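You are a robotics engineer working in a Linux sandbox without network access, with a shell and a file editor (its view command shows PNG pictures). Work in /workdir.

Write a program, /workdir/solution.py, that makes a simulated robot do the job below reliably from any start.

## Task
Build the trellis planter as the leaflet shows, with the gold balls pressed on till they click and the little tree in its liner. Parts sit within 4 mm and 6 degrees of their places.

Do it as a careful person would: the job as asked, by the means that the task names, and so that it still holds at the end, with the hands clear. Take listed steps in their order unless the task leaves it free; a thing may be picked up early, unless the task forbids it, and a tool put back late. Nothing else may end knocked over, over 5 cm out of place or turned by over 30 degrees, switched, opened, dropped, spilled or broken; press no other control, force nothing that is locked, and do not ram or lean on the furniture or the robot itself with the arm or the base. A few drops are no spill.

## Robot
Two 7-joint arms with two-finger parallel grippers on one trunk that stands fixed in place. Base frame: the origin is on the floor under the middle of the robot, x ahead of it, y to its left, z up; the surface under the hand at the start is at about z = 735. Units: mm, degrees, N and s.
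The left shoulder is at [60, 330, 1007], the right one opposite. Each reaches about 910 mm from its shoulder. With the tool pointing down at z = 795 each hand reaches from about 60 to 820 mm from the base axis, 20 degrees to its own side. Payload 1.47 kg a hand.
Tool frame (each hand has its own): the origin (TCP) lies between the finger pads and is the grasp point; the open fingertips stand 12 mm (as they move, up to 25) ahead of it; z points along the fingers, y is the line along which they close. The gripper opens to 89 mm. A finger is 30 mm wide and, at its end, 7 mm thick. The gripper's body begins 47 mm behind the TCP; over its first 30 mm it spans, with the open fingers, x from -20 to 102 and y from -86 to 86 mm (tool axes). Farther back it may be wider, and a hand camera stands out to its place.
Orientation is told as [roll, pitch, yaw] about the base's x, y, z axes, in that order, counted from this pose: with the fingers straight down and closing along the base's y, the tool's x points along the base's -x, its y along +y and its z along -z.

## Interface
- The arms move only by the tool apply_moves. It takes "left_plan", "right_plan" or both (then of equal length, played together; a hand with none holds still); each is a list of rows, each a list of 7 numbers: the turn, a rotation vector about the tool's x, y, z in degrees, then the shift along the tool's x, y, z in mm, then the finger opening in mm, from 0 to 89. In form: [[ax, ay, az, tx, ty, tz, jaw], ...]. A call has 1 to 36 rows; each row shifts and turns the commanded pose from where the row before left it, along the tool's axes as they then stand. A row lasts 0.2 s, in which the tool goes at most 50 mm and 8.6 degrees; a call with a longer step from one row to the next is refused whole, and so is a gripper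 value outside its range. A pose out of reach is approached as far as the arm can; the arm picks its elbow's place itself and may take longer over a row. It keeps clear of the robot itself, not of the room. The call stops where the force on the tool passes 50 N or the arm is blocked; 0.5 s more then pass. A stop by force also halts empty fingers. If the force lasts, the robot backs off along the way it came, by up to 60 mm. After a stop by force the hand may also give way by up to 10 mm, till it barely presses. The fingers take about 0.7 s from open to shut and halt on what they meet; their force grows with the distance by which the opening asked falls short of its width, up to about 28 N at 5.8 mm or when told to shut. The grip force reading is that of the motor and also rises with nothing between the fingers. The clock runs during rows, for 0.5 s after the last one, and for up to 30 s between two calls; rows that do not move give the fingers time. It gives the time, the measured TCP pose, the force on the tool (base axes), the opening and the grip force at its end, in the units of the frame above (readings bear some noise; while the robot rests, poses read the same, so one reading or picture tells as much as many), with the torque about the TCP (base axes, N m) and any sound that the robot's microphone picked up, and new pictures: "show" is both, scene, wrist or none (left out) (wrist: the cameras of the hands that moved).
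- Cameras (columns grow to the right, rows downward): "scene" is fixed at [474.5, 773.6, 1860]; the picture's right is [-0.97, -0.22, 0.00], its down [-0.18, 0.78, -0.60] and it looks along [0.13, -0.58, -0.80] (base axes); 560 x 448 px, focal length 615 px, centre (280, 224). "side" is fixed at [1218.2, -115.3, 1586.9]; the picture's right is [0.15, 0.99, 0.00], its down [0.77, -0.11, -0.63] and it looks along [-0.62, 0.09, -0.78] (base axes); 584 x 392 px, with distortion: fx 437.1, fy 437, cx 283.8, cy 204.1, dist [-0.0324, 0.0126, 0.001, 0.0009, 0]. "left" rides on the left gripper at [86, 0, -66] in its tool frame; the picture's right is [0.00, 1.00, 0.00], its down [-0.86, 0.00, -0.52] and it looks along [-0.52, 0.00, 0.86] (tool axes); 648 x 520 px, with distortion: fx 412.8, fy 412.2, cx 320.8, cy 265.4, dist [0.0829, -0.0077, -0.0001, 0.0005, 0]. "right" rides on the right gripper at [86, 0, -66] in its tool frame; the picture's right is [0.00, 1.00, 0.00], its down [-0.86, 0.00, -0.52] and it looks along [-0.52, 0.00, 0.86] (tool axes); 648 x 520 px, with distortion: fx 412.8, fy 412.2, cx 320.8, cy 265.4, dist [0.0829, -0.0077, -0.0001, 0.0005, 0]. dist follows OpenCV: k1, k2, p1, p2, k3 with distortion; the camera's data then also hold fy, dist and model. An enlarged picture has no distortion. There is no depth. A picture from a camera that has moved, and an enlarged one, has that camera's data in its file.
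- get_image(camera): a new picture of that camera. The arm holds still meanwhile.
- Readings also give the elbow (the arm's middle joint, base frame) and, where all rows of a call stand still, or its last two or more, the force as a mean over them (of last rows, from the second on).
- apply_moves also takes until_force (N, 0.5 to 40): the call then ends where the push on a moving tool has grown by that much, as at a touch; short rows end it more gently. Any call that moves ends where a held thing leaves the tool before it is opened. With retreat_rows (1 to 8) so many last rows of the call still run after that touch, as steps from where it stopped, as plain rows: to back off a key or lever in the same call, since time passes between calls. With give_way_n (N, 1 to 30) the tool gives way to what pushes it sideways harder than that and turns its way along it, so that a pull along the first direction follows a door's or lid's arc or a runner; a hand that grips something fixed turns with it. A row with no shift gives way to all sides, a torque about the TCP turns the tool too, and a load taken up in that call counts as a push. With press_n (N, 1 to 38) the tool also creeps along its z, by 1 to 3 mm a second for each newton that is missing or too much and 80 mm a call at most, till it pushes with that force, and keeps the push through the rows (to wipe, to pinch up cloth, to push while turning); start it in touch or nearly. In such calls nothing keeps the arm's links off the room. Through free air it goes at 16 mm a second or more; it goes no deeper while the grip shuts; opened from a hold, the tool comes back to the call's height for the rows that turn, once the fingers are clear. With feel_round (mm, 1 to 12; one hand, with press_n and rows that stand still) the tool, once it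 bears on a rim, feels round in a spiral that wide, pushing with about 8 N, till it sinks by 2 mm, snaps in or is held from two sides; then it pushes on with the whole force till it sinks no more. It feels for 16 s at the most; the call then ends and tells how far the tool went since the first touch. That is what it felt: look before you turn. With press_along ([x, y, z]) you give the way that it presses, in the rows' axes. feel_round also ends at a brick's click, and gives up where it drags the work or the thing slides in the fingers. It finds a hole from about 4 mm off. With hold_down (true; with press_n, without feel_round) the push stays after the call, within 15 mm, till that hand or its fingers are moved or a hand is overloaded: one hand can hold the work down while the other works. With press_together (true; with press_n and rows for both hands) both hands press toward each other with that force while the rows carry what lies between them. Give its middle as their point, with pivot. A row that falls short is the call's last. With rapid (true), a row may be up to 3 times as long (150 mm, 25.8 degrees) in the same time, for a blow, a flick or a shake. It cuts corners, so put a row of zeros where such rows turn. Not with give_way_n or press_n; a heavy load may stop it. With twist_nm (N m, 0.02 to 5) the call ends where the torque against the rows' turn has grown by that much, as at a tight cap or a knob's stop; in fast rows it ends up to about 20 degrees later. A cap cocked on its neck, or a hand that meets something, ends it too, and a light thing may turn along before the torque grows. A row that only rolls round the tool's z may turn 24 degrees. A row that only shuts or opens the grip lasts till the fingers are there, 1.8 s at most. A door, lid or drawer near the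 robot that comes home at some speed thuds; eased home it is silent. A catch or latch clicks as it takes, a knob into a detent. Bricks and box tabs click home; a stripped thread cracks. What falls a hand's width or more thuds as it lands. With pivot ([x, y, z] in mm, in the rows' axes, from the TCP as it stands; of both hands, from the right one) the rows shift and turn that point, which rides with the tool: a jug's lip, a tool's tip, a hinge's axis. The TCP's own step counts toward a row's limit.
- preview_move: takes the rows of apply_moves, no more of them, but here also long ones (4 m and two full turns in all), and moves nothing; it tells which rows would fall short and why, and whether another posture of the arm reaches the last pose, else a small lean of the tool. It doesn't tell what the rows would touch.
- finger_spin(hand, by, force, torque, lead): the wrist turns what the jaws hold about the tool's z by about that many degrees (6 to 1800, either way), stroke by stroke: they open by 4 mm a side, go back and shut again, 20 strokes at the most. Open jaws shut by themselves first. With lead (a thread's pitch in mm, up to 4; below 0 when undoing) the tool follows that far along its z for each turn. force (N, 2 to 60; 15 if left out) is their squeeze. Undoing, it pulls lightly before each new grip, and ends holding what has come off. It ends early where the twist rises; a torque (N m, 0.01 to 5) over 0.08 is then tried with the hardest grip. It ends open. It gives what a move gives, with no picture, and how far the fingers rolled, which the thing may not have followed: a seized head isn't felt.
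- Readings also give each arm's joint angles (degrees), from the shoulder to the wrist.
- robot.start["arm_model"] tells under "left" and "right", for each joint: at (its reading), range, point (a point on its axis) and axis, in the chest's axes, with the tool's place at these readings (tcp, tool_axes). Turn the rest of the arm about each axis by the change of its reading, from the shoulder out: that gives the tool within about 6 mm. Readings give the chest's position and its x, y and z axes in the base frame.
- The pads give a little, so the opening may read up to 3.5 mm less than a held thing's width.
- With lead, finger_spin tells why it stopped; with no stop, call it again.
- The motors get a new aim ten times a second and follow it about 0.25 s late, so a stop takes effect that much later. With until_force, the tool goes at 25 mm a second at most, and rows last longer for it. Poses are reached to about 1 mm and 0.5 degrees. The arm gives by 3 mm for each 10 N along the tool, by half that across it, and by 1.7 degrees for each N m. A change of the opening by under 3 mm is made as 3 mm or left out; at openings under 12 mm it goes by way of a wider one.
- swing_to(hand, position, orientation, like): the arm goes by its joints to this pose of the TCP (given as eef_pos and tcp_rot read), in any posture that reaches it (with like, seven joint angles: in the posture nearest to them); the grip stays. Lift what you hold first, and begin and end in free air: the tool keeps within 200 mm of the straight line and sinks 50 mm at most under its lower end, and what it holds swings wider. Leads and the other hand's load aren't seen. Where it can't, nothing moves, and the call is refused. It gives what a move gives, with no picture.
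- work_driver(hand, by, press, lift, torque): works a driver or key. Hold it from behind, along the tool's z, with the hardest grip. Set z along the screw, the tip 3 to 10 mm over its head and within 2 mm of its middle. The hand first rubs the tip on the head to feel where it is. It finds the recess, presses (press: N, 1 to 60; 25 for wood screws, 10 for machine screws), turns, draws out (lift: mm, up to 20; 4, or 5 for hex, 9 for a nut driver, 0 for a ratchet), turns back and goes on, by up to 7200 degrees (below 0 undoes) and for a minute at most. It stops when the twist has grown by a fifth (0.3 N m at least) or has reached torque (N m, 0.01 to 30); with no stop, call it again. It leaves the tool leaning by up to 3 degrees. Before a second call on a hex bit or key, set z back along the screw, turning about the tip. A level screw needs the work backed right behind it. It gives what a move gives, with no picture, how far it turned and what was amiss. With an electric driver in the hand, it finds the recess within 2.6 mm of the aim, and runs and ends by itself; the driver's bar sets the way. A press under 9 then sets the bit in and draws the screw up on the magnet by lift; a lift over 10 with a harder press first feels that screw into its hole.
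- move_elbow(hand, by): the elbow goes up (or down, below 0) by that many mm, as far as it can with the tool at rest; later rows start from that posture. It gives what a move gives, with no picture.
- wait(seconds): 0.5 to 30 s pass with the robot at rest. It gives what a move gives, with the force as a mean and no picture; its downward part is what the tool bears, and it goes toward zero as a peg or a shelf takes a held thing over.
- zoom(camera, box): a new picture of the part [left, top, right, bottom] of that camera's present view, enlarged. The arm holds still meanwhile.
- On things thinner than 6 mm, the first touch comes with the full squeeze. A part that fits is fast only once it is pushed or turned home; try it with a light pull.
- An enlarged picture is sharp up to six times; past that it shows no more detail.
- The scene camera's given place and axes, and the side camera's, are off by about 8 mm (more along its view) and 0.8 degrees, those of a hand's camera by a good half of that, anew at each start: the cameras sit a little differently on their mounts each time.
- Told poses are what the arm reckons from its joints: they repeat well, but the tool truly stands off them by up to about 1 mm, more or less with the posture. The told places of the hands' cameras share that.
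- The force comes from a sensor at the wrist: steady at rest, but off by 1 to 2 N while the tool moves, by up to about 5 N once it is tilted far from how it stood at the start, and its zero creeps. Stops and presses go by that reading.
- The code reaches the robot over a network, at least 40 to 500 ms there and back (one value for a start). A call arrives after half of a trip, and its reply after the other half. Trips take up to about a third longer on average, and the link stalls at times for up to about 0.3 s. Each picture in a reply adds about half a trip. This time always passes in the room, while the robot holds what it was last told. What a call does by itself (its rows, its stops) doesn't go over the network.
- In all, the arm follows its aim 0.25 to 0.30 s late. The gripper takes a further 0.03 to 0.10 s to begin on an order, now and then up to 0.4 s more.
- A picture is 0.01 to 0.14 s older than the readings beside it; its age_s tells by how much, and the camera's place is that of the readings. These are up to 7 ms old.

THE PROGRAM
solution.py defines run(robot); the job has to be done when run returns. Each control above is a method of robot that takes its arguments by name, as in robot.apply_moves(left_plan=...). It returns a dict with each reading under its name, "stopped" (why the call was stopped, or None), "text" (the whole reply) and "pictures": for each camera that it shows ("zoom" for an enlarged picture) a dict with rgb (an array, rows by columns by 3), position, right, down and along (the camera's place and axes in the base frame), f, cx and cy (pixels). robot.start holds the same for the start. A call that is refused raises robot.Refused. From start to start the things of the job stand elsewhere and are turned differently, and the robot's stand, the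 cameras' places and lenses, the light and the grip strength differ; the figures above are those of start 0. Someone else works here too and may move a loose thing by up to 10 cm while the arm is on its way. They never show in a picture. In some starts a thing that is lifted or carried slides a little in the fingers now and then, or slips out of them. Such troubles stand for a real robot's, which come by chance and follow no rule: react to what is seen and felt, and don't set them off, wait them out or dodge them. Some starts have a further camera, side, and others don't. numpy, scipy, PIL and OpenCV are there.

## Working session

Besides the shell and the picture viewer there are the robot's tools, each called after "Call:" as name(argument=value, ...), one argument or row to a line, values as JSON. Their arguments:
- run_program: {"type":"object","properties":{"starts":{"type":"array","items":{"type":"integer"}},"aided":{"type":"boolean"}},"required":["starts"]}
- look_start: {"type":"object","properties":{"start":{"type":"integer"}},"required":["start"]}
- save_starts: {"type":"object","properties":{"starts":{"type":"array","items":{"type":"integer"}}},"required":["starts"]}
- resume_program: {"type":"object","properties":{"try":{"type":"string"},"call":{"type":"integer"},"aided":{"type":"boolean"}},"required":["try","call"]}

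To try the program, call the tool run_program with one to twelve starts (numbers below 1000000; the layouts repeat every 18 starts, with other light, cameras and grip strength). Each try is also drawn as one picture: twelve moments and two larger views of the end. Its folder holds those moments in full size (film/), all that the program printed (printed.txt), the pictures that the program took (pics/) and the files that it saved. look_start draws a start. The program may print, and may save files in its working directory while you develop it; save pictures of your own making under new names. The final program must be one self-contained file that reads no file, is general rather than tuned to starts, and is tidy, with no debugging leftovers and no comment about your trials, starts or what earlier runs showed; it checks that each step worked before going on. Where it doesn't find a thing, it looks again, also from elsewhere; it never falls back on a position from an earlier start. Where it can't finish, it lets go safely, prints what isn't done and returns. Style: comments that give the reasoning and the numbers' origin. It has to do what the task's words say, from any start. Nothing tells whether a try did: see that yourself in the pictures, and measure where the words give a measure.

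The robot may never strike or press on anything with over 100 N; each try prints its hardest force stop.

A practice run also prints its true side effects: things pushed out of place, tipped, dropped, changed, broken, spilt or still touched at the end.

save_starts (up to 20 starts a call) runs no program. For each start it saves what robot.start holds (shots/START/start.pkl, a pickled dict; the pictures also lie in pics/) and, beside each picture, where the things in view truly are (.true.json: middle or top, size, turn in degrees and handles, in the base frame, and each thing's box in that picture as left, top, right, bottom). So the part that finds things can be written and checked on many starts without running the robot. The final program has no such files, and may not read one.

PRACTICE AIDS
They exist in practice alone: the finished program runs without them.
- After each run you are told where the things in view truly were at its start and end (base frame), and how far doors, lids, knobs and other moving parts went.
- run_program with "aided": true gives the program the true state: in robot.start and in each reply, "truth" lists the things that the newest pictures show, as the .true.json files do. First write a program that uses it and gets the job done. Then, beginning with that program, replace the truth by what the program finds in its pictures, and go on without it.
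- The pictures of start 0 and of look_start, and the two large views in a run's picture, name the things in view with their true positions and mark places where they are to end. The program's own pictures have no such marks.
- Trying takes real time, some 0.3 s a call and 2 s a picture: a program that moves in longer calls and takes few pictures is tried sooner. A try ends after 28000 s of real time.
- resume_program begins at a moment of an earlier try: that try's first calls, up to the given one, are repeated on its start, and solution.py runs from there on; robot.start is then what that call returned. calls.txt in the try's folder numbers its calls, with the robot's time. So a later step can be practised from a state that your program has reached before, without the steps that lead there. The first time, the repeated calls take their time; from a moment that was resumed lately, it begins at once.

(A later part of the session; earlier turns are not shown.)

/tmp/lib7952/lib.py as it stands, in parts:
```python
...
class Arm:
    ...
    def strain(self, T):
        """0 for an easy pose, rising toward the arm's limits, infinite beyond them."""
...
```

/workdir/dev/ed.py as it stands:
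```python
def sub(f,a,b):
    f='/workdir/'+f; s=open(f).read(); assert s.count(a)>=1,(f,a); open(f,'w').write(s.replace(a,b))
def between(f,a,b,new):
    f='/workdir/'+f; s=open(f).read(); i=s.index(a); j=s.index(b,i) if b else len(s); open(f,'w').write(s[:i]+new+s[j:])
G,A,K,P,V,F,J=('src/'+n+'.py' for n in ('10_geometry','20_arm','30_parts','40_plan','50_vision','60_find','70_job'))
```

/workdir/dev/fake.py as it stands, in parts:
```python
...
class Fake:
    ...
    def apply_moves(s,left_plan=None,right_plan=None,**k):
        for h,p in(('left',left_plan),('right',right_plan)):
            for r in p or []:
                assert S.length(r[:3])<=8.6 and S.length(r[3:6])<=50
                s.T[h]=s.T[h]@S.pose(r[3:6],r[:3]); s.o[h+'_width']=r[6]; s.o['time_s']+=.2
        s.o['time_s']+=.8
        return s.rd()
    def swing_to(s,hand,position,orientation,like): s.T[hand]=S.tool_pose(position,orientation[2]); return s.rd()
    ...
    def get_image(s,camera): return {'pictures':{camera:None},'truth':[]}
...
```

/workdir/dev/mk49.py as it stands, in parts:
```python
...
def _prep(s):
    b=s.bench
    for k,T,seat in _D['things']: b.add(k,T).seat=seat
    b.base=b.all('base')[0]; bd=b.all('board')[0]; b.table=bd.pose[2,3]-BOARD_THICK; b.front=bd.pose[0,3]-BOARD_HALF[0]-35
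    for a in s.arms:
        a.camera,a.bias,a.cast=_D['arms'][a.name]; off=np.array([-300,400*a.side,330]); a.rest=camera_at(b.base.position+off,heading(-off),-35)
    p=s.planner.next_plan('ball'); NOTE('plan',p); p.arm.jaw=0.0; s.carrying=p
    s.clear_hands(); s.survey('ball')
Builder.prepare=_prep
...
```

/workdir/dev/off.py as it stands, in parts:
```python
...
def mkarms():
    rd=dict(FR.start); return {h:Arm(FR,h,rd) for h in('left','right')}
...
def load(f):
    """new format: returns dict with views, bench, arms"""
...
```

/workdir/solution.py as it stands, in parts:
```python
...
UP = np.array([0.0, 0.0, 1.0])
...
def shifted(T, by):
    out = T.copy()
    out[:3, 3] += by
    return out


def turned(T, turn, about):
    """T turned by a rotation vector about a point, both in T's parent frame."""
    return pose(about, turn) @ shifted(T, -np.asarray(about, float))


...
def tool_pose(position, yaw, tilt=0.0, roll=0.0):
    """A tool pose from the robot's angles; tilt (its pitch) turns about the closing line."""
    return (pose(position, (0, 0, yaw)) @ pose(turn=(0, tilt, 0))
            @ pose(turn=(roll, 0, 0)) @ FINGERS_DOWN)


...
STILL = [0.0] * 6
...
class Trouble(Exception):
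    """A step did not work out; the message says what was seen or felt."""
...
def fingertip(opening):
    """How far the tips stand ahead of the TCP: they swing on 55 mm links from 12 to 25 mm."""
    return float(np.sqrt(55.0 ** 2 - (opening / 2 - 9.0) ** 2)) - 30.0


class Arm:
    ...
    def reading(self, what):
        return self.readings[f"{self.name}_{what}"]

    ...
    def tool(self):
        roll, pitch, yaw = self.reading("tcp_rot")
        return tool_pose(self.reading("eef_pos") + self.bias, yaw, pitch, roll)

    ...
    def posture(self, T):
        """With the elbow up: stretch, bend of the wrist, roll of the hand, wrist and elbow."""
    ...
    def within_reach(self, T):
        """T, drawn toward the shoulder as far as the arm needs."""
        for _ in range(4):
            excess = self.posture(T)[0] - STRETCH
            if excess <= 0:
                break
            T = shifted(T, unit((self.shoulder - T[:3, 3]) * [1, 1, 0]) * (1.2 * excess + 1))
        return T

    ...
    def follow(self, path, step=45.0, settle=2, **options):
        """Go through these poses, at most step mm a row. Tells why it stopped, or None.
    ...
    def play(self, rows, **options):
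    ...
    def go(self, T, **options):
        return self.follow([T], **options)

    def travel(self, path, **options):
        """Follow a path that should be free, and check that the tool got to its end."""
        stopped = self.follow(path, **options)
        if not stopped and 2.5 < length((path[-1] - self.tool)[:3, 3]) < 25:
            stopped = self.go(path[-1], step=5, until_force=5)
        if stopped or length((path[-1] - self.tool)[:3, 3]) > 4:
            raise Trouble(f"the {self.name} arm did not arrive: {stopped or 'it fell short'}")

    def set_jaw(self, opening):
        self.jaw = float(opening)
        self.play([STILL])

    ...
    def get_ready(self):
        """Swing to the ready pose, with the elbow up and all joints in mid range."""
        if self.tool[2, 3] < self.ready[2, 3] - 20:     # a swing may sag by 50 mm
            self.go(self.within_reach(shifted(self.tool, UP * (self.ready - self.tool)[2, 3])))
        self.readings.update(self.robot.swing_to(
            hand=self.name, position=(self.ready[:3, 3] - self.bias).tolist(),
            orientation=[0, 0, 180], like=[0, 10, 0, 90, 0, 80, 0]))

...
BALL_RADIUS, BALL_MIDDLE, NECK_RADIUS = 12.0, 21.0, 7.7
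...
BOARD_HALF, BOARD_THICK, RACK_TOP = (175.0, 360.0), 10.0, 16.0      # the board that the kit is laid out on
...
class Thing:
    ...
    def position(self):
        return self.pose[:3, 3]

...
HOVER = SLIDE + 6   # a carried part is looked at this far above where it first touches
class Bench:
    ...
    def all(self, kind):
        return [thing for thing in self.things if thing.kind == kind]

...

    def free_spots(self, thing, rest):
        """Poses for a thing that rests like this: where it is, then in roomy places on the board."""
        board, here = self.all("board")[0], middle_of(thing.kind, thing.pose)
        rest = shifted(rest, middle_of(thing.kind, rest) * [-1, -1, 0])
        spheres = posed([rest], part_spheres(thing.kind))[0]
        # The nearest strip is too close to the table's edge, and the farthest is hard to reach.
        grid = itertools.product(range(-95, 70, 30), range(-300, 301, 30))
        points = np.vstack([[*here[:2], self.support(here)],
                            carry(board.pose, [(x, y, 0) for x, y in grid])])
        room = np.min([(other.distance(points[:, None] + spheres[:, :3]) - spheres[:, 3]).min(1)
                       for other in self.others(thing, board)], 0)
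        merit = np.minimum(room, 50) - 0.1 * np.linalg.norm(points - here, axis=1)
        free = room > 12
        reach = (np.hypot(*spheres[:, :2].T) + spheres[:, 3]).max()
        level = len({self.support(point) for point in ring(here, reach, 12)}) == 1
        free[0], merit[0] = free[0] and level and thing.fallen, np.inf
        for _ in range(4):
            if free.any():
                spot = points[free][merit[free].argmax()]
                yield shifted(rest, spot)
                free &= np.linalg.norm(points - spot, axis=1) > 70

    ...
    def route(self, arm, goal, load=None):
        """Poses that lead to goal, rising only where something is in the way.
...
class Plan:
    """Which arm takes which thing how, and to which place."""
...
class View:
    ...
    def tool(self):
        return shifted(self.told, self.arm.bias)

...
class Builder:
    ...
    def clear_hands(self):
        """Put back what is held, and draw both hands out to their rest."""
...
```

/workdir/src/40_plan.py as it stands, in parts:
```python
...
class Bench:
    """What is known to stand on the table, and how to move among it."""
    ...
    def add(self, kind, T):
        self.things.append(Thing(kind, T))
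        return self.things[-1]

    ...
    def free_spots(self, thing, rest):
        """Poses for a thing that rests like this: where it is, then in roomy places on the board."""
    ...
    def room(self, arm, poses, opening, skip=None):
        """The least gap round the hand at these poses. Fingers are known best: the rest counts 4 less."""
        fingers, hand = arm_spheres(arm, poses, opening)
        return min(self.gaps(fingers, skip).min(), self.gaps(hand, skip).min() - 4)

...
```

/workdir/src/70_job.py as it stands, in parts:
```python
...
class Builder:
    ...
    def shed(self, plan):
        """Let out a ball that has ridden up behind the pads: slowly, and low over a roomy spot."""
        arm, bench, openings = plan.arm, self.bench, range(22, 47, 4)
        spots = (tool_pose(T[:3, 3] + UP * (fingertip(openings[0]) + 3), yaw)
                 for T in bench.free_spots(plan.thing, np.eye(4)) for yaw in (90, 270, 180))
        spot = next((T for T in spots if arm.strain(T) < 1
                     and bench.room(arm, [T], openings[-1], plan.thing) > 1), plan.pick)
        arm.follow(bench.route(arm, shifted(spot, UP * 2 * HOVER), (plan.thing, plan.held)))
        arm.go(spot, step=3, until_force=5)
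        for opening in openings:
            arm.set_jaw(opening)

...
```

```bash
cd /workdir && cp dev/solution_v014.py solution.py; L=runs/018_start49/log.txt; head -18 $L | cut -c1-190; echo ...; grep -n "PLAN\|TROUBLE\|HAVE ball\|UNFOUND" $L | cut -c1-170; for n in $(awk '/TROUBLE/{print NR}' $L); do echo ---; sed -n "$((n-9)),$((n+2))p" $L | grep -v NEAR | cut -c1-260; done
```

```text
PLAN ball left [523.8 340.8 744.1] tilt 0 -> [556.9  47.7 875.1] seat slant 0/0 d18 cost 10.0 nudge 0
1 ap l 618 1  [556.1 48.6 939.0] [-0.2 -0.1 -90.4] F [-0.2 0.0 0.3] w 23.7 28.1 q [32 21 -3 95 2 65 118]  
2 ap l 623 25  [523.7 340.9 824.5] [0.4 0.0 150.4] F [-0.1 -0.1 0.1] w 23.7 27.9 q [-1 11 -1 129 1 40 -32]  
3 ap l 628 21 until=5 [523.6 340.7 772.3] [0.3 0.1 149.9] F [0.1 0.1 -0.1] w 23.7 28.0 q [-1 18 0 130 1 32 -32]  
4 ap l 629 1  [523.6 340.7 772.3] [0.3 0.1 149.9] F [0.2 0.0 0.0] w 33.6 0.1 q [-1 18 0 130 1 32 -32]  
5 ap l 631 6  [523.0 341.2 812.2] [0.3 0.1 149.9] F [0.0 0.0 0.1] w 33.6 0.0 q [-1 13 0 129 1 38 -32]  
6 ap l 639 36  [379.7 303.2 1090.7] [0.2 -35.1 -53.1] F [0.7 0.3 0.2] w 33.6 0.1 q [-23 -46 4 143 37 75 100]  
7 ap l 640 1  [379.7 303.2 1090.7] [0.2 -35.1 -53.1] F [0.5 0.4 0.3] w 33.6 0.1 q [-23 -46 4 143 37 75 100]  
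8 ap l 641 1  [379.7 303.2 1090.7] [0.2 -35.1 -53.1] F [0.5 0.5 0.3] w 88.3 0.0 q [-23 -46 4 143 37 75 100]  
9 sw l 644 0  [560.0 400.0 1087.0] [0.1 0.0 179.9] F [0.2 -0.2 -0.2] w 88.3 0.1 q [-8 6 0 91 0 84 -8]  
10 ap l 646 9  [499.5 449.7 1071.0] [-0.1 52.2 179.9] F [-0.3 0.8 -0.1] w 88.3 0.1 q [4 -35 -20 154 17 10 -33]  
13 ap l 650 8  [500.2 269.6 1070.8] [-0.1 52.2 -179.9] F [-0.5 1.0 -0.4] w 88.3 0.0 q [-10 -38 22 157 16 8 -1]  
16 ap l 654 8  [499.0 89.8 1071.7] [0.0 52.2 -179.9] F [-0.4 0.9 0.0] w 88.3 0.1 q [-27 -40 58 142 12 16 28]  
19 ap l 658 10  [709.6 88.9 1090.9] [0.1 18.7 179.9] F [-0.3 0.4 0.1] w 88.3 0.1 q [-131 -42 128 56 29 77 9]  
22 ap l 661 9  [709.1 271.2 1090.6] [0.1 18.7 179.9] F [-0.4 0.2 -0.1] w 88.3 0.0 q [-135 -30 123 75 28 69 -10]  
25 ap l 665 8  [708.9 449.9 1090.1] [-0.1 18.3 -179.9] F [-0.5 0.3 0.2] w 88.3 0.0 q [-155 -33 125 71 34 73 -27]  
28 ap l 671 20  [380.8 303.0 1092.1] [0.0 -35.0 -53.1] F [0.4 0.1 0.3] w 88.3 0.0 q [-150 56 150 145 0 62 133]  
29 sw r 674 0  [560.7 -399.9 1087.0] [0.0 0.0 -179.8] F [0.0 0.0 -0.9] w 88.8 0.0 q [-9 6 2 90 0 84 -8]  
...
1:PLAN ball left [523.8 340.8 744.1] tilt 0 -> [556.9  47.7 875.1] seat slant 0/0 d18 cost 10.0 nudge 0
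42:  HAVE ball [597.6 181.8 744.1] vs [-0.4 -0.1 -0.4] tilt 0.5/0
43:  HAVE ball [662.6 167.9 744.1] vs [-0.5 -0.1 -0.4] tilt 0.3/0
44:  HAVE ball [523.7 340.8 744.1] vs [-0.2 -0.3 -0.4] tilt 0.5/0
45:  HAVE ball [604.8 349.9 741.7] vs [ 1.1 -2.  -0.8] tilt 77.7/79
46:PLAN ball left [523.7 340.8 744.1] tilt 0 -> [557.1 -68.3 875.1] seat slant 0/0 d18 cost 10.1 nudge 0
75:PLAN ball left [662.6 167.9 744.1] tilt 0 -> [556.9  47.7 875.1] seat slant 0/0 d18 cost 10.1 nudge 0
83:TROUBLE 85 the fingers read 0.0 mm, which is no ball
118:  HAVE ball [598.  181.7 744.1] vs [ 0.  -0.3 -0.4] tilt 0.0/0
119:  HAVE ball [708.2 125.1 751.7] vs [-1.1  0.2 -0.8] tilt 77.8/78
120:  HAVE ball [604.7 350.  741.7] vs [ 0.7 -1.9 -0.8] tilt 77.8/79
121:PLAN ball left [598.  181.7 744.1] tilt 0 -> [556.9  47.7 875.1] seat slant 0/0 d18 cost 10.1 nudge 0
149:PLAN ball left [708.2 125.1 751.7] tilt 78 -> [724.4  91.8 752.1] STOP tilt 79 slant 0/1 d11 cost 15.8 nudge 0
170:PLAN ball left [604.7 350.  741.7] tilt 78 -> [604.7 370.5 734.1] STOP tilt 0 slant 20/58 d6 cost 18.0 nudge 0
188:PLAN ball left [605.3 369.9 734.1] tilt 0 -> [672.9  47.9 875.1] seat slant 0/0 d18 cost 10.5 nudge 0
197:TROUBLE 217 the part slipped out of the fingers
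232:  HAVE ball [728.9  93.5 751.7] vs [-0.6 -0.1 -0.8] tilt 77.7/78
233:  UNFOUND ball finial (654.0, -22.0, 779.0) 85
253:  HAVE ball [728.9  93.5 751.7] vs [-0.6 -0.1 -0.8] tilt 77.7/78
254:  UNFOUND ball finial (654.0, -22.0, 779.0) 85
275:  HAVE ball [728.9  93.5 751.7] vs [-0.6 -0.1 -0.8] tilt 77.7/78
276:  UNFOUND ball finial (654.0, -22.0, 779.0) 85
277:PLAN ball left [728.9  93.5 751.7] tilt 78 -> [723.2 113.2 744.1] STOP tilt 0 slant 20/58 d6 cost 17.9 nudge 0
297:PLAN ball left [726.  110.6 738.5] tilt 0 -> [672.9  47.9 875.1] seat slant 0/0 d9 cost 13.2 nudge 0
---
77 ap l 762 4  [557.4 -68.3 943.1] [-0.1 0.0 30.1] F [-0.1 0.0 0.3] w 0.0 22.7 q [22 37 25 72 -16 74 -103]  
PLAN ball left [662.6 167.9 744.1] tilt 0 -> [556.9  47.7 875.1] seat slant 0/0 d18 cost 10.1 nudge 0
78 ap l 772 33  [663.2 167.2 842.1] [-0.1 0.1 -150.1] F [-0.2 0.1 0.2] w 38.1 0.1 q [20 37 -7 86 5 57 42]  
  PRE ball q 0.91 n 68 [ 0.4  0.5 -0.1 -0.   0.1  0. ] vs [-0.1  0.4 -0.4] tilt 0.2/0
83 ap l 776 3  [662.4 168.8 819.1] [0.0 0.2 -149.6] F [0.0 0.0 0.4] w 38.1 0.0 q [20 39 -7 87 5 54 42]  
84 ap l 779 12 until=6 [663.5 168.1 770.9] [0.0 0.2 -150.1] F [0.1 0.0 0.0] w 38.1 0.1 q [20 44 -6 88 6 49 42]  
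85 ap l 781 1  [663.5 168.2 771.0] [0.0 0.2 -150.1] F [0.0 0.2 0.1] w 0.0 23.1 q [20 44 -6 88 6 49 42]  
TROUBLE 85 the fingers read 0.0 mm, which is no ball
86 ap l 782 1  [663.5 168.1 771.0] [0.0 0.2 -150.1] F [0.0 0.4 0.2] w 12.8 0.0 q [20 44 -6 88 6 49 42]  
87 ap l 784 6  [663.1 167.1 811.7] [0.0 0.2 -150.1] F [0.2 0.4 0.0] w 12.8 0.0 q [20 40 -7 87 5 53 42]  
---
PLAN ball left [605.3 369.9 734.1] tilt 0 -> [672.9  47.9 875.1] seat slant 0/0 d18 cost 10.5 nudge 0
208 ap l 1006 15  [604.6 370.7 830.4] [-0.5 0.3 90.0] F [0.1 0.4 0.0] w 38.1 0.0 q [-14 24 11 110 -6 46 -91]  
  PRE ball q 0.86 n 69 [-0.6  0.3 -0.1  0.1 -0.   0.2] vs [-0.4 -0.7 -0.4] tilt 0.4/0
213 ap l 1010 3  [603.9 370.3 809.5] [0.0 -0.2 90.5] F [0.2 0.3 0.4] w 38.1 0.1 q [-13 26 10 110 -7 44 -89]  
214 ap l 1013 12 until=6 [605.1 370.1 761.4] [-0.5 0.3 90.5] F [0.0 0.3 -0.1] w 38.1 0.0 q [-13 32 9 111 -8 38 -89]  
215 ap l 1015 1  [605.1 370.1 761.4] [-0.5 0.3 90.5] F [-0.1 0.3 -0.1] w 22.7 28.0 q [-13 32 9 111 -8 38 -89]  
216 ap l 1017 8  [605.0 370.0 791.8] [0.0 0.2 89.9] F [0.3 0.4 -0.1] w 22.7 28.2 q [-14 28 10 110 -7 42 -90]  
217 ap l 1021 23  [672.6 48.6 942.5] [-0.4 0.2 90.0] F [0.1 0.3 0.8] w 0.0 22.2 q [17 46 15 55 -11 80 -61] stopped in row 20 (left hand): the held thing left the tool; the commanded pose is now the measured one thud
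TROUBLE 217 the part slipped out of the fingers
218 ap l 1022 1  [672.7 48.6 942.5] [-0.3 0.2 90.0] F [0.3 0.6 0.5] w 0.0 22.7 q [17 46 15 55 -11 80 -61]  
219 ap l 1023 1  [672.7 48.6 942.4] [-0.3 0.2 90.0] F [0.2 0.7 0.3] w 12.8 0.0 q [17 46 15 55 -11 80 -61]  
```

```bash
cd /workdir/dev && sed -i "s/    s.clear_hands(); s.survey('ball')/    print('width',p.arm.width); s.clear_hands(); raise Trouble('test over')/" mk49.py && python3 mk49.py && python3 -m py_compile ../solution.py
```

```text
(no output)
```

Call:
resume_program(
  try="015_start49",
  call=329,
)

```text
start 49: the program ran to its end; ended at 642 s after 8 calls; force stops 0; side effects: none; picture: runs/019_start49/film.png
truly, at the start (base frame, mm): grooved post middle [560.0, -182.0, 813.0], turned -90.0 degrees; grooved post middle [560.0, -234.0, 813.0], turned -90.0 degrees; grooved post middle [560.0, -286.0, 813.0], turned -90.0 degrees; grooved post middle [560.0, -338.0, 813.0], turned -90.0 degrees; trellis panel middle [625.0, 270.0, 794.0], turned -90.0 degrees; trellis panel middle [683.0, 270.0, 794.0], turned -90.0 degrees; trellis panel middle [741.0, 270.0, 794.0], turned -90.0 degrees; trellis panel middle [799.0, 270.0, 794.0], turned -90.0 degrees; planter rim middle [794.0, -10.0, 763.0], turned -90.0 degrees; zinc liner middle [797.0, -269.0, 805.0], turned -52.0 degrees; silk box tree middle [652.0, -350.0, 853.0], turned -58.0 degrees; ball finial middle [524.0, 341.0, 761.0], turned 150.0 degrees; ball finial middle [604.0, 368.0, 746.0], turned -178.0 degrees; ball finial middle [598.0, 182.0, 761.0], turned 36.0 degrees; ball finial middle [663.0, 168.0, 761.0], turned -89.0 degrees; planter base middle [615.0, -10.0, 756.0], turned -90.0 degrees
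truly, at the end (base frame, mm): grooved post middle [557.0, 48.0, 819.0], turned 0.0 degrees; grooved post middle [557.0, -68.0, 819.0], turned -90.0 degrees; grooved post middle [673.0, -68.0, 819.0], turned -90.0 degrees; grooved post middle [673.0, 48.0, 819.0], turned 0.0 degrees; trellis panel middle [615.0, 48.0, 816.0], turned 0.0 degrees; trellis panel middle [557.0, -11.0, 816.0], turned -90.0 degrees; trellis panel middle [616.0, -69.0, 816.0], turned 0.0 degrees; trellis panel middle [674.0, -11.0, 816.0], turned -90.0 degrees; planter rim middle [615.0, -10.0, 871.0], turned 0.0 degrees; zinc liner middle [797.0, -269.0, 805.0], turned -52.0 degrees; silk box tree middle [652.0, -350.0, 853.0], turned -58.0 degrees; ball finial middle [524.0, 341.0, 761.0], turned 149.0 degrees; ball finial middle [604.0, 368.0, 746.0], turned -178.0 degrees; ball finial middle [598.0, 182.0, 761.0], turned 36.0 degrees; ball finial middle [663.0, 168.0, 761.0], turned -89.0 degrees
width 23.7
Stopping, as test over.
Not done: 4 x ball not built in, 1 x liner not built in, 1 x tree not built in.
```

```bash
cd /workdir/dev && python3 - <<'E'
s=open('mk49.py').read()
s=s.replace("    print('width',p.arm.width); s.clear_hands(); raise Trouble('test over')","""    a=p.arm; rack=min(b.all('panel rack'),key=lambda r:r.position[0]).position
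    at=lambda d: tool_pose(rack+UP*(RACK_TOP+BALL_MIDDLE+fingertip(24)-d),-90)
    a.travel(b.route(a,at(-10),(p.thing,p.held))); a.go(at(12),step=4); a.go(at(22),step=1.5,until_force=3); print('touch',(at(0)-a.tool)[2,3],a.width)
    for d in (12,15,18,20,22,24,26,28,30,33):
        a.set_jaw(32); a.go(at(d),step=2); a.set_jaw(0); w=[a.width]; a.go(at(d-22),step=5); w+=[a.width]
        for _ in range(2): a.play([STILL]*10); w+=[a.width]
        print(d,w,a.reading('finger_force'))
        if a.width<19: break
        a.go(at(d+2),step=2,until_force=3); print('   touch',(at(0)-a.tool)[2,3].round(1))
    s.clear_hands(); raise Trouble('test over')""")
open('mk49b.py','w').write(s)
E
python3 mk49b.py && python3 -m py_compile ../solution.py
```

```text
(no output)
```

Call:
resume_program(
  try="015_start49",
  call=329,
)

```text
start 49: the program ran to its end; ended at 794 s after 81 calls; force stops 0; side effects: none; picture: runs/020_start49/film.png
truly, at the start (base frame, mm): grooved post middle [560.0, -182.0, 813.0], turned -90.0 degrees; grooved post middle [560.0, -234.0, 813.0], turned -90.0 degrees; grooved post middle [560.0, -286.0, 813.0], turned -90.0 degrees; grooved post middle [560.0, -338.0, 813.0], turned -90.0 degrees; trellis panel middle [625.0, 270.0, 794.0], turned -90.0 degrees; trellis panel middle [683.0, 270.0, 794.0], turned -90.0 degrees; trellis panel middle [741.0, 270.0, 794.0], turned -90.0 degrees; trellis panel middle [799.0, 270.0, 794.0], turned -90.0 degrees; planter rim middle [794.0, -10.0, 763.0], turned -90.0 degrees; zinc liner middle [797.0, -269.0, 805.0], turned -52.0 degrees; silk box tree middle [652.0, -350.0, 853.0], turned -58.0 degrees; ball finial middle [524.0, 341.0, 761.0], turned 150.0 degrees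; ball finial middle [604.0, 368.0, 746.0], turned -178.0 degrees; ball finial middle [598.0, 182.0, 761.0], turned 36.0 degrees; ball finial middle [663.0, 168.0, 761.0], turned -89.0 degrees; planter base middle [615.0, -10.0, 756.0], turned -90.0 degrees
truly, at the end (base frame, mm): grooved post middle [557.0, 48.0, 819.0], turned 0.0 degrees; grooved post middle [557.0, -68.0, 819.0], turned -90.0 degrees; grooved post middle [673.0, -68.0, 819.0], turned -90.0 degrees; grooved post middle [673.0, 48.0, 819.0], turned 0.0 degrees; trellis panel middle [615.0, 48.0, 816.0], turned 0.0 degrees; trellis panel middle [557.0, -11.0, 816.0], turned -90.0 degrees; trellis panel middle [616.0, -69.0, 816.0], turned 0.0 degrees; trellis panel middle [674.0, -11.0, 816.0], turned -90.0 degrees; planter rim middle [615.0, -10.0, 871.0], turned 0.0 degrees; zinc liner middle [797.0, -269.0, 805.0], turned -52.0 degrees; silk box tree middle [652.0, -350.0, 853.0], turned -58.0 degrees; ball finial middle [522.0, 342.0, 761.0], turned 136.0 degrees; ball finial middle [604.0, 368.0, 746.0], turned -178.0 degrees; ball finial middle [598.0, 182.0, 761.0], turned 36.0 degrees; ball finial middle [663.0, 168.0, 761.0], turned -89.0 degrees
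touch 18.848029270397205 23.7
12 [23.7, 23.7, 23.7, 23.7] 27.9
   touch 12.1
15 [23.7, 23.7, 23.7, 23.7] 28.0
   touch 14.9
18 [23.7, 23.7, 23.7, 23.7] 27.8
   touch 17.7
20 [23.7, 23.7, 23.7, 23.7] 27.7
   touch 20.4
22 [23.7, 23.7, 23.7, 23.7] 28.0
   touch 21.3
24 [23.2, 23.2, 23.2, 23.2] 27.7
   touch 23.6
26 [23.2, 23.2, 23.2, 23.2] 27.5
   touch 25.3
28 [23.2, 23.2, 23.2, 23.2] 28.4
   touch 28.6
30 [23.2, 23.2, 23.2, 23.2] 28.3
   touch 29.5
33 [23.2, 23.2, 23.2, 23.2] 27.7
   touch 33.4
Stopping, as test over.
Not done: 4 x ball not built in, 1 x liner not built in, 1 x tree not built in.
```

```bash
cd /workdir/dev && python3 - <<'E'
s=open('mk49.py').read()
s=s.replace("    print('width',p.arm.width); s.clear_hands(); raise Trouble('test over')","""    a=p.arm; T0=a.tool; a.get_ready()
    a.readings.update(a.robot.swing_to(hand=a.name,position=[640,400,1400],orientation=[0,135,180],like=[0,0,0,90,0,-45,0]))
    print('fingers along',a.tool[:3,2]); a.set_jaw(30); a.play([STILL]*3); a.set_jaw(0); print('width',a.width)
    a.get_ready(); a.travel(b.route(a,T0,(p.thing,p.held))); print('width',a.width)
    s.clear_hands(); raise Trouble('test over')""")
open('mk49c.py','w').write(s)
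E
python3 mk49c.py && python3 -m py_compile ../solution.py && python3 - <<'E'
from off import *
print(tool_pose((0,0,0),180,135)[:3,2], tool_pose((0,0,0),180,45)[:3,2], tool_pose((0,0,0),180,170)[:3,2])
E
sed -i 's/position=\[640,400,1400\],orientation=\[0,135,180\],like=\[0,0,0,90,0,-45,0\]/position=[520,400,1560],orientation=[0,174,180],like=[0,0,0,90,0,-84,0]/' mk49c.py; python3 mk49c.py
```

```text
[ 0.7 -0.   0.7] [ 0.7 -0.  -0.7] [ 0.2 -0.   1. ]
```

Call:
resume_program(
  try="015_start49",
  call=329,
)

```text
start 49: the program ran to its end; ended at 647 s after 11 calls; force stops 0; side effects: none; picture: runs/021_start49/film.png
truly, at the start (base frame, mm): grooved post middle [560.0, -182.0, 813.0], turned -90.0 degrees; grooved post middle [560.0, -234.0, 813.0], turned -90.0 degrees; grooved post middle [560.0, -286.0, 813.0], turned -90.0 degrees; grooved post middle [560.0, -338.0, 813.0], turned -90.0 degrees; trellis panel middle [625.0, 270.0, 794.0], turned -90.0 degrees; trellis panel middle [683.0, 270.0, 794.0], turned -90.0 degrees; trellis panel middle [741.0, 270.0, 794.0], turned -90.0 degrees; trellis panel middle [799.0, 270.0, 794.0], turned -90.0 degrees; planter rim middle [794.0, -10.0, 763.0], turned -90.0 degrees; zinc liner middle [797.0, -269.0, 805.0], turned -52.0 degrees; silk box tree middle [652.0, -350.0, 853.0], turned -58.0 degrees; ball finial middle [524.0, 341.0, 761.0], turned 150.0 degrees; ball finial middle [604.0, 368.0, 746.0], turned -178.0 degrees; ball finial middle [598.0, 182.0, 761.0], turned 36.0 degrees; ball finial middle [663.0, 168.0, 761.0], turned -89.0 degrees; planter base middle [615.0, -10.0, 756.0], turned -90.0 degrees
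truly, at the end (base frame, mm): grooved post middle [557.0, 48.0, 819.0], turned 0.0 degrees; grooved post middle [557.0, -68.0, 819.0], turned -90.0 degrees; grooved post middle [673.0, -68.0, 819.0], turned -90.0 degrees; grooved post middle [673.0, 48.0, 819.0], turned 0.0 degrees; trellis panel middle [615.0, 48.0, 816.0], turned 0.0 degrees; trellis panel middle [557.0, -11.0, 816.0], turned -90.0 degrees; trellis panel middle [616.0, -69.0, 816.0], turned 0.0 degrees; trellis panel middle [674.0, -11.0, 816.0], turned -90.0 degrees; planter rim middle [615.0, -10.0, 871.0], turned 0.0 degrees; zinc liner middle [797.0, -269.0, 805.0], turned -52.0 degrees; silk box tree middle [652.0, -350.0, 853.0], turned -58.0 degrees; ball finial middle [525.0, 341.0, 761.0], turned 149.0 degrees; ball finial middle [604.0, 368.0, 746.0], turned -178.0 degrees; ball finial middle [598.0, 182.0, 761.0], turned 36.0 degrees; ball finial middle [663.0, 168.0, 761.0], turned -89.0 degrees
Stopping, as it found no way there; nothing moved.
Not done: 4 x ball not built in, 1 x liner not built in, 1 x tree not built in.
```

```bash
cd /workdir/dev && python3 - <<'E'
s=open('mk49.py').read()
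s=s.replace("    print('width',p.arm.width); s.clear_hands(); raise Trouble('test over')","""    a=p.arm; T0=a.tool; a.get_ready(); T1=a.tool; W=a.posture(T1)[3]
    arc=[turned(T1,np.array([0,-k,0.]),W) for k in range(0,169,8)]
    print(a.follow(arc)); print('fingers along',a.tool[:3,2]); a.set_jaw(28); a.play([STILL]*3); a.set_jaw(0); print('width',a.width)
    a.follow(arc[::-1]); a.get_ready(); a.travel(b.route(a,T0,(p.thing,p.held))); print('width',a.width)
    s.clear_hands(); raise Trouble('test over')""")
open('mk49c.py','w').write(s)
E
python3 mk49c.py && python3 -m py_compile ../solution.py
```

```text
(no output)
```

Call:
resume_program(
  try="015_start49",
  call=329,
)

```text
start 49: the program ran to its end; ended at 653 s after 14 calls; force stops 0; side effects: tp ball0 on the floor; picture: runs/022_start49/film.png
truly, at the start (base frame, mm): grooved post middle [560.0, -182.0, 813.0], turned -90.0 degrees; grooved post middle [560.0, -234.0, 813.0], turned -90.0 degrees; grooved post middle [560.0, -286.0, 813.0], turned -90.0 degrees; grooved post middle [560.0, -338.0, 813.0], turned -90.0 degrees; trellis panel middle [625.0, 270.0, 794.0], turned -90.0 degrees; trellis panel middle [683.0, 270.0, 794.0], turned -90.0 degrees; trellis panel middle [741.0, 270.0, 794.0], turned -90.0 degrees; trellis panel middle [799.0, 270.0, 794.0], turned -90.0 degrees; planter rim middle [794.0, -10.0, 763.0], turned -90.0 degrees; zinc liner middle [797.0, -269.0, 805.0], turned -52.0 degrees; silk box tree middle [652.0, -350.0, 853.0], turned -58.0 degrees; ball finial middle [524.0, 341.0, 761.0], turned 150.0 degrees; ball finial middle [604.0, 368.0, 746.0], turned -178.0 degrees; ball finial middle [598.0, 182.0, 761.0], turned 36.0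 degrees; ball finial middle [663.0, 168.0, 761.0], turned -89.0 degrees; planter base middle [615.0, -10.0, 756.0], turned -90.0 degrees
truly, at the end (base frame, mm): grooved post middle [557.0, 48.0, 819.0], turned 0.0 degrees; grooved post middle [557.0, -68.0, 819.0], turned -90.0 degrees; grooved post middle [673.0, -68.0, 819.0], turned -90.0 degrees; grooved post middle [673.0, 48.0, 819.0], turned 0.0 degrees; trellis panel middle [615.0, 48.0, 816.0], turned 0.0 degrees; trellis panel middle [557.0, -11.0, 816.0], turned -90.0 degrees; trellis panel middle [616.0, -69.0, 816.0], turned 0.0 degrees; trellis panel middle [674.0, -11.0, 816.0], turned -90.0 degrees; planter rim middle [615.0, -10.0, 871.0], turned 0.0 degrees; zinc liner middle [797.0, -269.0, 805.0], turned -52.0 degrees; silk box tree middle [652.0, -350.0, 853.0], turned -58.0 degrees; ball finial middle [299.0, 129.0, 16.0], turned 106.0 degrees; ball finial middle [595.0, 368.0, 746.0], turned -172.0 degrees; ball finial middle [598.0, 182.0, 761.0], turned 36.0 degrees; ball finial middle [663.0, 168.0, 761.0], turned -89.0 degrees
None
fingers along [0.2 0.  1. ]
width 0.0
width 0.0
Stopping, as test over.
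Not done: 4 x ball not built in, 1 x liner not built in, 1 x tree not built in.
```

```bash
cd /workdir/dev && python3 - <<'E'
s=open('mk49c.py').read()
s=s.replace("range(0,169,8)","np.arange(0,181,7.5)").replace("a.set_jaw(28); a.play([STILL]*3); a.set_jaw(0);","a.readings.update(a.robot.apply_moves(left_plan=[[0,0,0,0,0,.3,27],[0,0,0,0,0,.3,27],[0,0,0,0,0,.3,18],[0,0,0,0,0,.3,18]])); a.set_jaw(0);")
s=s.replace("    s.clear_hands(); raise","    Plan.gripped=False; s.clear_hands(); raise")
open('mk49c.py','w').write(s)
E
python3 mk49c.py && python3 -m py_compile ../solution.py
```

```text
(no output)
```

Call:
resume_program(
  try="015_start49",
  call=329,
)

```text
start 49: the program ran to its end; ended at 674 s after 22 calls; force stops 0; side effects: tp ball0 on the floor; picture: runs/023_start49/film.png
truly, at the start (base frame, mm): grooved post middle [560.0, -182.0, 813.0], turned -90.0 degrees; grooved post middle [560.0, -234.0, 813.0], turned -90.0 degrees; grooved post middle [560.0, -286.0, 813.0], turned -90.0 degrees; grooved post middle [560.0, -338.0, 813.0], turned -90.0 degrees; trellis panel middle [625.0, 270.0, 794.0], turned -90.0 degrees; trellis panel middle [683.0, 270.0, 794.0], turned -90.0 degrees; trellis panel middle [741.0, 270.0, 794.0], turned -90.0 degrees; trellis panel middle [799.0, 270.0, 794.0], turned -90.0 degrees; planter rim middle [794.0, -10.0, 763.0], turned -90.0 degrees; zinc liner middle [797.0, -269.0, 805.0], turned -52.0 degrees; silk box tree middle [652.0, -350.0, 853.0], turned -58.0 degrees; ball finial middle [524.0, 341.0, 761.0], turned 150.0 degrees; ball finial middle [604.0, 368.0, 746.0], turned -178.0 degrees; ball finial middle [598.0, 182.0, 761.0], turned 36.0 degrees; ball finial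 middle [663.0, 168.0, 761.0], turned -89.0 degrees; planter base middle [615.0, -10.0, 756.0], turned -90.0 degrees
truly, at the end (base frame, mm): grooved post middle [557.0, 48.0, 819.0], turned 0.0 degrees; grooved post middle [557.0, -68.0, 819.0], turned -90.0 degrees; grooved post middle [673.0, -68.0, 819.0], turned -90.0 degrees; grooved post middle [673.0, 48.0, 819.0], turned 0.0 degrees; trellis panel middle [615.0, 48.0, 816.0], turned 0.0 degrees; trellis panel middle [557.0, -11.0, 816.0], turned -90.0 degrees; trellis panel middle [616.0, -69.0, 816.0], turned 0.0 degrees; trellis panel middle [674.0, -11.0, 816.0], turned -90.0 degrees; planter rim middle [615.0, -10.0, 871.0], turned 0.0 degrees; zinc liner middle [797.0, -269.0, 805.0], turned -52.0 degrees; silk box tree middle [652.0, -350.0, 853.0], turned -58.0 degrees; ball finial middle [759.0, 439.0, 11.0], turned 2.0 degrees; ball finial middle [604.0, 368.0, 746.0], turned -178.0 degrees; ball finial middle [598.0, 182.0, 761.0], turned 36.0 degrees; ball finial middle [663.0, 168.0, 761.0], turned -89.0 degrees
None
fingers along [-0.  0.  1.]
width 12.0
width 12.5
Stopping, as test over.
Not done: 4 x ball not built in, 1 x liner not built in, 1 x tree not built in.
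```

```bash
cd /workdir && cp dev/solution_v014.py solution.py; cut -c1-210 runs/023_start49/log.txt; ls runs/023_start49/film
```

```text
PLAN ball left [523.8 340.8 744.1] tilt 0 -> [556.9  47.7 875.1] seat slant 0/0 d18 cost 10.0 nudge 0
1 ap l 618 6  [556.0 48.3 1086.9] [-0.2 -0.1 -90.4] F [0.1 0.2 0.1] w 23.7 27.9 q [32 20 -3 71 1 89 118]  
2 sw l 622 0  [559.8 400.2 1087.2] [-0.1 0.0 -179.8] F [-0.2 -0.2 0.4] w 23.7 27.6 q [1 6 -10 91 1 84 -8]  
3 ap l 628 27  [409.4 401.5 1581.4] [179.8 -0.1 -0.5] F [-0.9 2.7 -0.7] w 23.7 28.0 q [4 -24 -12 120 175 96 -173]  
4 ap l 630 4  [409.9 401.5 1582.9] [179.8 -0.1 -0.5] F [-0.6 2.3 -0.5] w 17.6 0.0 q [4 -24 -12 120 175 96 -173]  
5 ap l 631 1  [410.0 401.5 1582.8] [179.8 -0.1 -0.5] F [-0.5 2.3 -0.4] w 12.0 27.0 q [4 -24 -12 120 175 96 -173]  
6 ap l 637 27  [558.8 399.7 1086.4] [-0.1 -0.3 -179.5] F [-0.1 -0.1 0.2] w 12.5 27.4 q [10 6 -19 91 2 84 -9]  
7 sw l 638 0  [559.9 400.6 1087.4] [-0.1 -0.2 180.0] F [-0.4 0.1 -0.1] w 12.5 26.8 q [-4 6 -4 90 0 84 -8]  
8 ap l 644 24  [556.8 47.2 939.5] [-0.1 -0.1 -90.3] F [0.0 -0.2 0.6] w 12.5 26.9 q [26 21 4 94 -2 65 120]  
9 ap l 644 1  [556.8 47.3 939.4] [-0.1 -0.1 -90.3] F [0.0 0.0 0.4] w 12.5 26.8 q [26 21 4 94 -2 65 120]  
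10 ap l 650 25  [524.9 340.9 819.0] [0.5 0.1 150.0] F [-0.3 -0.3 0.1] w 12.5 27.0 q [-12 12 10 128 -3 40 -30]  
11 ap l 654 18 until=5 [522.9 341.6 771.4] [0.5 0.1 150.0] F [0.1 0.3 0.3] w 12.5 27.1 q [-11 18 9 130 -4 32 -28]  
12 ap l 656 1  [523.0 341.4 771.5] [0.1 -0.2 150.0] F [0.0 0.0 0.5] w 21.6 0.3 q [-11 18 9 130 -5 32 -28]  
13 ap l 657 1  [523.0 341.4 771.5] [0.1 -0.2 150.0] F [0.0 0.1 0.8] w 25.6 0.1 q [-11 18 9 130 -5 32 -28]  
14 ap l 658 1  [523.0 341.4 771.5] [0.1 -0.2 150.0] F [0.0 -0.1 0.5] w 29.6 0.2 q [-11 18 9 130 -5 32 -28]  thud, thud, thud, thud
15 ap l 659 1  [523.0 341.4 771.5] [0.1 -0.2 150.0] F [0.0 0.0 0.7] w 33.6 0.1 q [-11 18 9 130 -5 32 -28]  
16 ap l 660 1  [523.0 341.4 771.5] [0.1 -0.2 150.0] F [0.1 0.0 0.7] w 37.6 0.1 q [-11 18 9 130 -5 32 -28]  
17 ap l 660 1  [523.0 341.4 771.5] [0.1 -0.2 150.0] F [-0.2 0.0 0.4] w 41.6 0.1 q [-11 18 9 130 -5 32 -28]  
18 ap l 662 1  [523.0 341.4 771.5] [0.1 -0.2 150.0] F [0.1 0.0 0.6] w 45.6 0.1 q [-11 18 9 130 -5 32 -28]  
19 ap l 663 6  [522.8 341.9 811.3] [0.1 -0.2 150.0] F [0.0 0.4 0.1] w 45.6 0.1 q [-11 13 10 129 -4 38 -29]  
20 ap l 671 36  [379.7 305.2 1090.3] [-0.1 -35.3 -53.1] F [0.5 -0.2 0.5] w 45.6 0.1 q [-35 -47 10 142 43 80 94]  
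21 ap l 672 1  [379.7 305.2 1090.3] [-0.1 -35.3 -53.1] F [0.3 -0.3 0.6] w 45.6 0.0 q [-35 -47 10 142 43 80 94]  
22 ap l 674 1  [379.7 305.2 1090.3] [-0.1 -35.3 -53.1] F [0.4 -0.1 0.6] w 88.3 0.1 q [-35 -47 10 142 43 80 94]  
00_608s.png
01_608s.png
02_608s.png
03_644s.png
04_644s.png
05_644s.png
06_644s.png
07_644s.png
08_644s.png
09_674s.png
10_674s.png
11_674s.png
```

View /workdir/runs/023_start49/film.png

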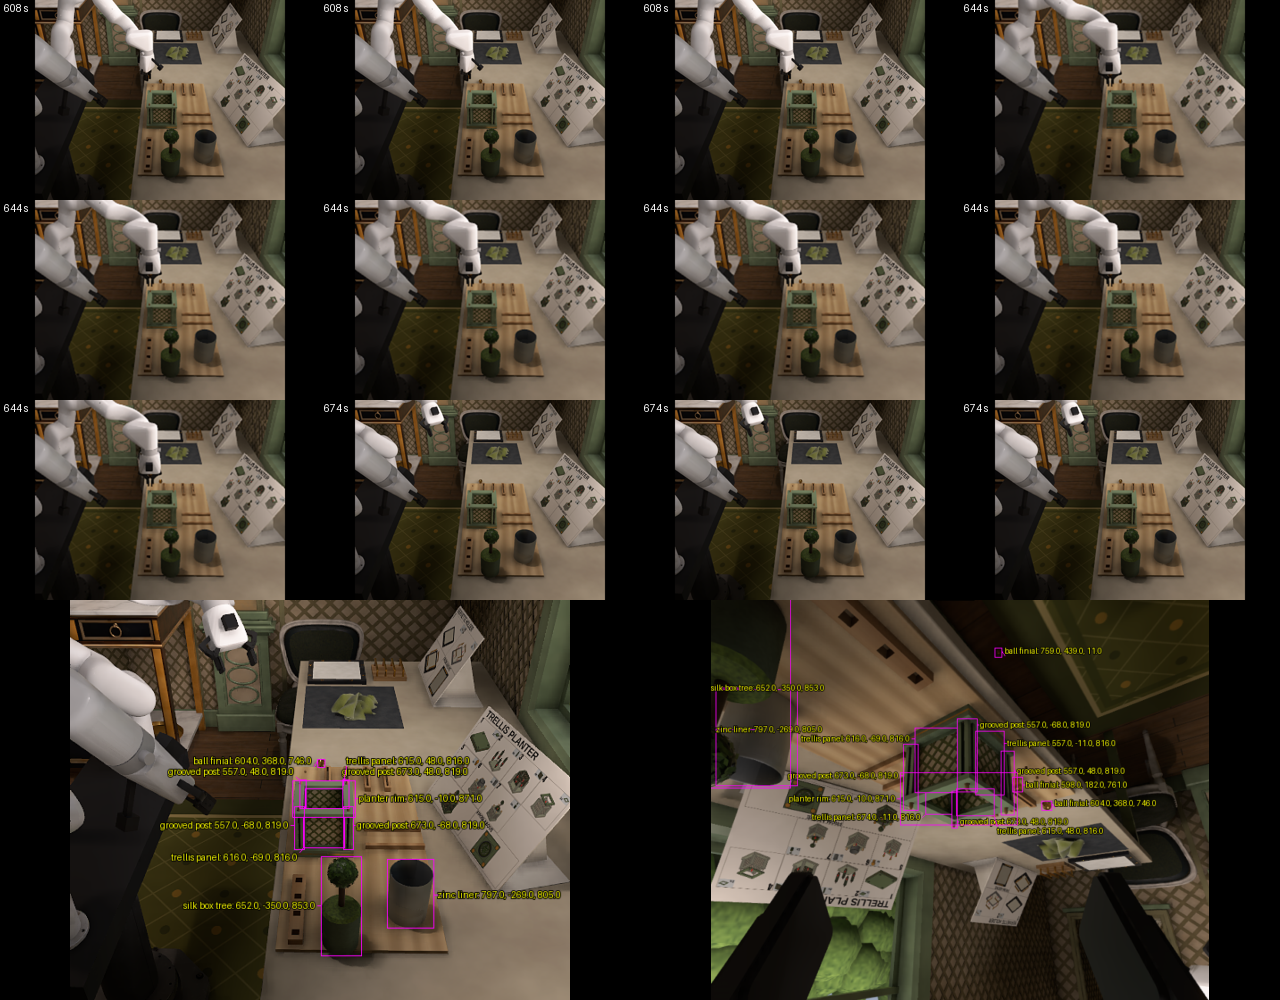

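```bash
cd /workdir/dev && cat > t31.py <<'E'
from t7 import *
import pickle
k=pickle.load(open('/workdir/runs/015_start49/0322_pre_ball.pkl','rb'))
b=Bench()
for kk,T,seat in k['things']: b.add(kk,T).seat=seat
b.base=b.all('base')[0]; b.table=b.all('board')[0].position[2]-10
a=mkarms()['left']; th=min(b.all('ball'),key=lambda t:t.position[0])
for S in b.free_spots(th,np.eye(4)):
    for yaw in (90,270,180):
        T=tool_pose(S[:3,3]+UP*28,yaw); print(S[:3,3],yaw,np.array(a.posture(T)[:3]),'%.1f %.1f'%(a.strain(T),b.room(a,[T],46,th)))
E
python3 t31.py
```

```text
[750.1 138.5 744.1] 90 [640.5  82.6 -74.5] 1.2 4.5
[750.1 138.5 744.1] 270 [640.5  82.6 105.5] 1.2 4.5
[750.1 138.5 744.1] 180 [640.5  82.6  15.5] 1.2 4.5
[600.1 108.7 744.1] 90 [508.   56.5 -67.7] 0.0 -16.0
[600.1 108.7 744.1] 270 [508.   56.5 112.3] 0.0 -23.1
[600.1 108.7 744.1] 180 [508.   56.5  22.3] 0.0 -17.2
[ 659.7 -161.4  744.1] 90 [699.6  91.  -50.7] inf 4.5
[ 659.7 -161.4  744.1] 270 [699.6  91.  129.3] inf -22.1
[ 659.7 -161.4  744.1] 180 [699.6  91.   39.3] inf 4.5
[ 749.8 -131.5  744.1] 90 [754.2  90.9 -56.2] inf -1.3
[ 749.8 -131.5  744.1] 270 [754.2  90.9 123.8] inf 4.5
[ 749.8 -131.5  744.1] 180 [754.2  90.9  33.8] inf 4.5
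```

```bash
cd /workdir/dev && cat > e92.py <<'E'
from ed import *
sub(P,'def free_spots(self, thing, rest):','def free_spots(self, thing, rest, most=4):')
sub(P,'''        for _ in range(4):
            if free.any():''','''        for _ in range(most):
            if free.any():''')
between(J,'        arm, bench, openings = plan.arm','        arm.follow(bench.route(arm, shifted(spot','''        arm, bench, openings = plan.arm, self.bench, range(22, 47, 4)
        # The pads face the table's edge, so that the ball can only roll out along it.
        spots = (tool_pose(T[:3, 3] + UP * (fingertip(openings[0]) + 3), yaw)
                 for T in bench.free_spots(plan.thing, np.eye(4), 20) for yaw in (90, 270))
        spot = next((T for T in spots if arm.strain(shifted(T, UP * 2 * HOVER)) + arm.strain(T) < np.inf
                     and bench.room(arm, [T], openings[-1], plan.thing) > 1), plan.pick)
''')
E
python3 e92.py; python3 mk49c.py && python3 -m py_compile ../solution.py
```

```text
(no output)
```

Call:
resume_program(
  try="015_start49",
  call=329,
)

```text
start 49: the program ran to its end; ended at 679 s after 23 calls; force stops 0; side effects: none; picture: runs/024_start49/film.png
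truly, at the start (base frame, mm): grooved post middle [560.0, -182.0, 813.0], turned -90.0 degrees; grooved post middle [560.0, -234.0, 813.0], turned -90.0 degrees; grooved post middle [560.0, -286.0, 813.0], turned -90.0 degrees; grooved post middle [560.0, -338.0, 813.0], turned -90.0 degrees; trellis panel middle [625.0, 270.0, 794.0], turned -90.0 degrees; trellis panel middle [683.0, 270.0, 794.0], turned -90.0 degrees; trellis panel middle [741.0, 270.0, 794.0], turned -90.0 degrees; trellis panel middle [799.0, 270.0, 794.0], turned -90.0 degrees; planter rim middle [794.0, -10.0, 763.0], turned -90.0 degrees; zinc liner middle [797.0, -269.0, 805.0], turned -52.0 degrees; silk box tree middle [652.0, -350.0, 853.0], turned -58.0 degrees; ball finial middle [524.0, 341.0, 761.0], turned 150.0 degrees; ball finial middle [604.0, 368.0, 746.0], turned -178.0 degrees; ball finial middle [598.0, 182.0, 761.0], turned 36.0 degrees; ball finial middle [663.0, 168.0, 761.0], turned -89.0 degrees; planter base middle [615.0, -10.0, 756.0], turned -90.0 degrees
truly, at the end (base frame, mm): grooved post middle [557.0, 48.0, 819.0], turned 0.0 degrees; grooved post middle [557.0, -68.0, 819.0], turned -90.0 degrees; grooved post middle [673.0, -68.0, 819.0], turned -90.0 degrees; grooved post middle [673.0, 48.0, 819.0], turned 0.0 degrees; trellis panel middle [615.0, 48.0, 816.0], turned 0.0 degrees; trellis panel middle [557.0, -11.0, 816.0], turned -90.0 degrees; trellis panel middle [616.0, -69.0, 816.0], turned 0.0 degrees; trellis panel middle [674.0, -11.0, 816.0], turned -90.0 degrees; planter rim middle [615.0, -10.0, 871.0], turned 0.0 degrees; zinc liner middle [797.0, -269.0, 805.0], turned -52.0 degrees; silk box tree middle [652.0, -350.0, 853.0],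 turned -58.0 degrees; ball finial middle [748.0, 155.0, 756.0], turned 129.0 degrees; ball finial middle [604.0, 368.0, 746.0], turned -178.0 degrees; ball finial middle [598.0, 182.0, 761.0], turned 36.0 degrees; ball finial middle [663.0, 168.0, 761.0], turned -89.0 degrees
None
fingers along [ 0. -0.  1.]
width 12.5
width 12.8
Stopping, as test over.
Not done: 4 x ball not built in, 1 x liner not built in, 1 x tree not built in.
```

```bash
cd /workdir && cat > solution.py <<'E'
import cv2, numpy as np
def run(robot):
    o=robot.get_image(camera='left'); a=o['pictures']['left']['rgb']
    print([(t['centre'],t.get('tilt')) for t in o.get('truth',[]) if 'ball' in t['name']], robot.start['left_width'])
    print(robot.apply_moves(left_plan=[[0,0,0,0,0,0,0]])['left_width'])
    o=robot.get_image(camera='left'); b=o['pictures']['left']['rgb']
    print([(t['centre'],t.get('tilt')) for t in o.get('truth',[]) if 'ball' in t['name']])
    cv2.imwrite('beforeafter.png',np.hstack([a,b])[...,::-1])
E
```

```text
(no output)
```

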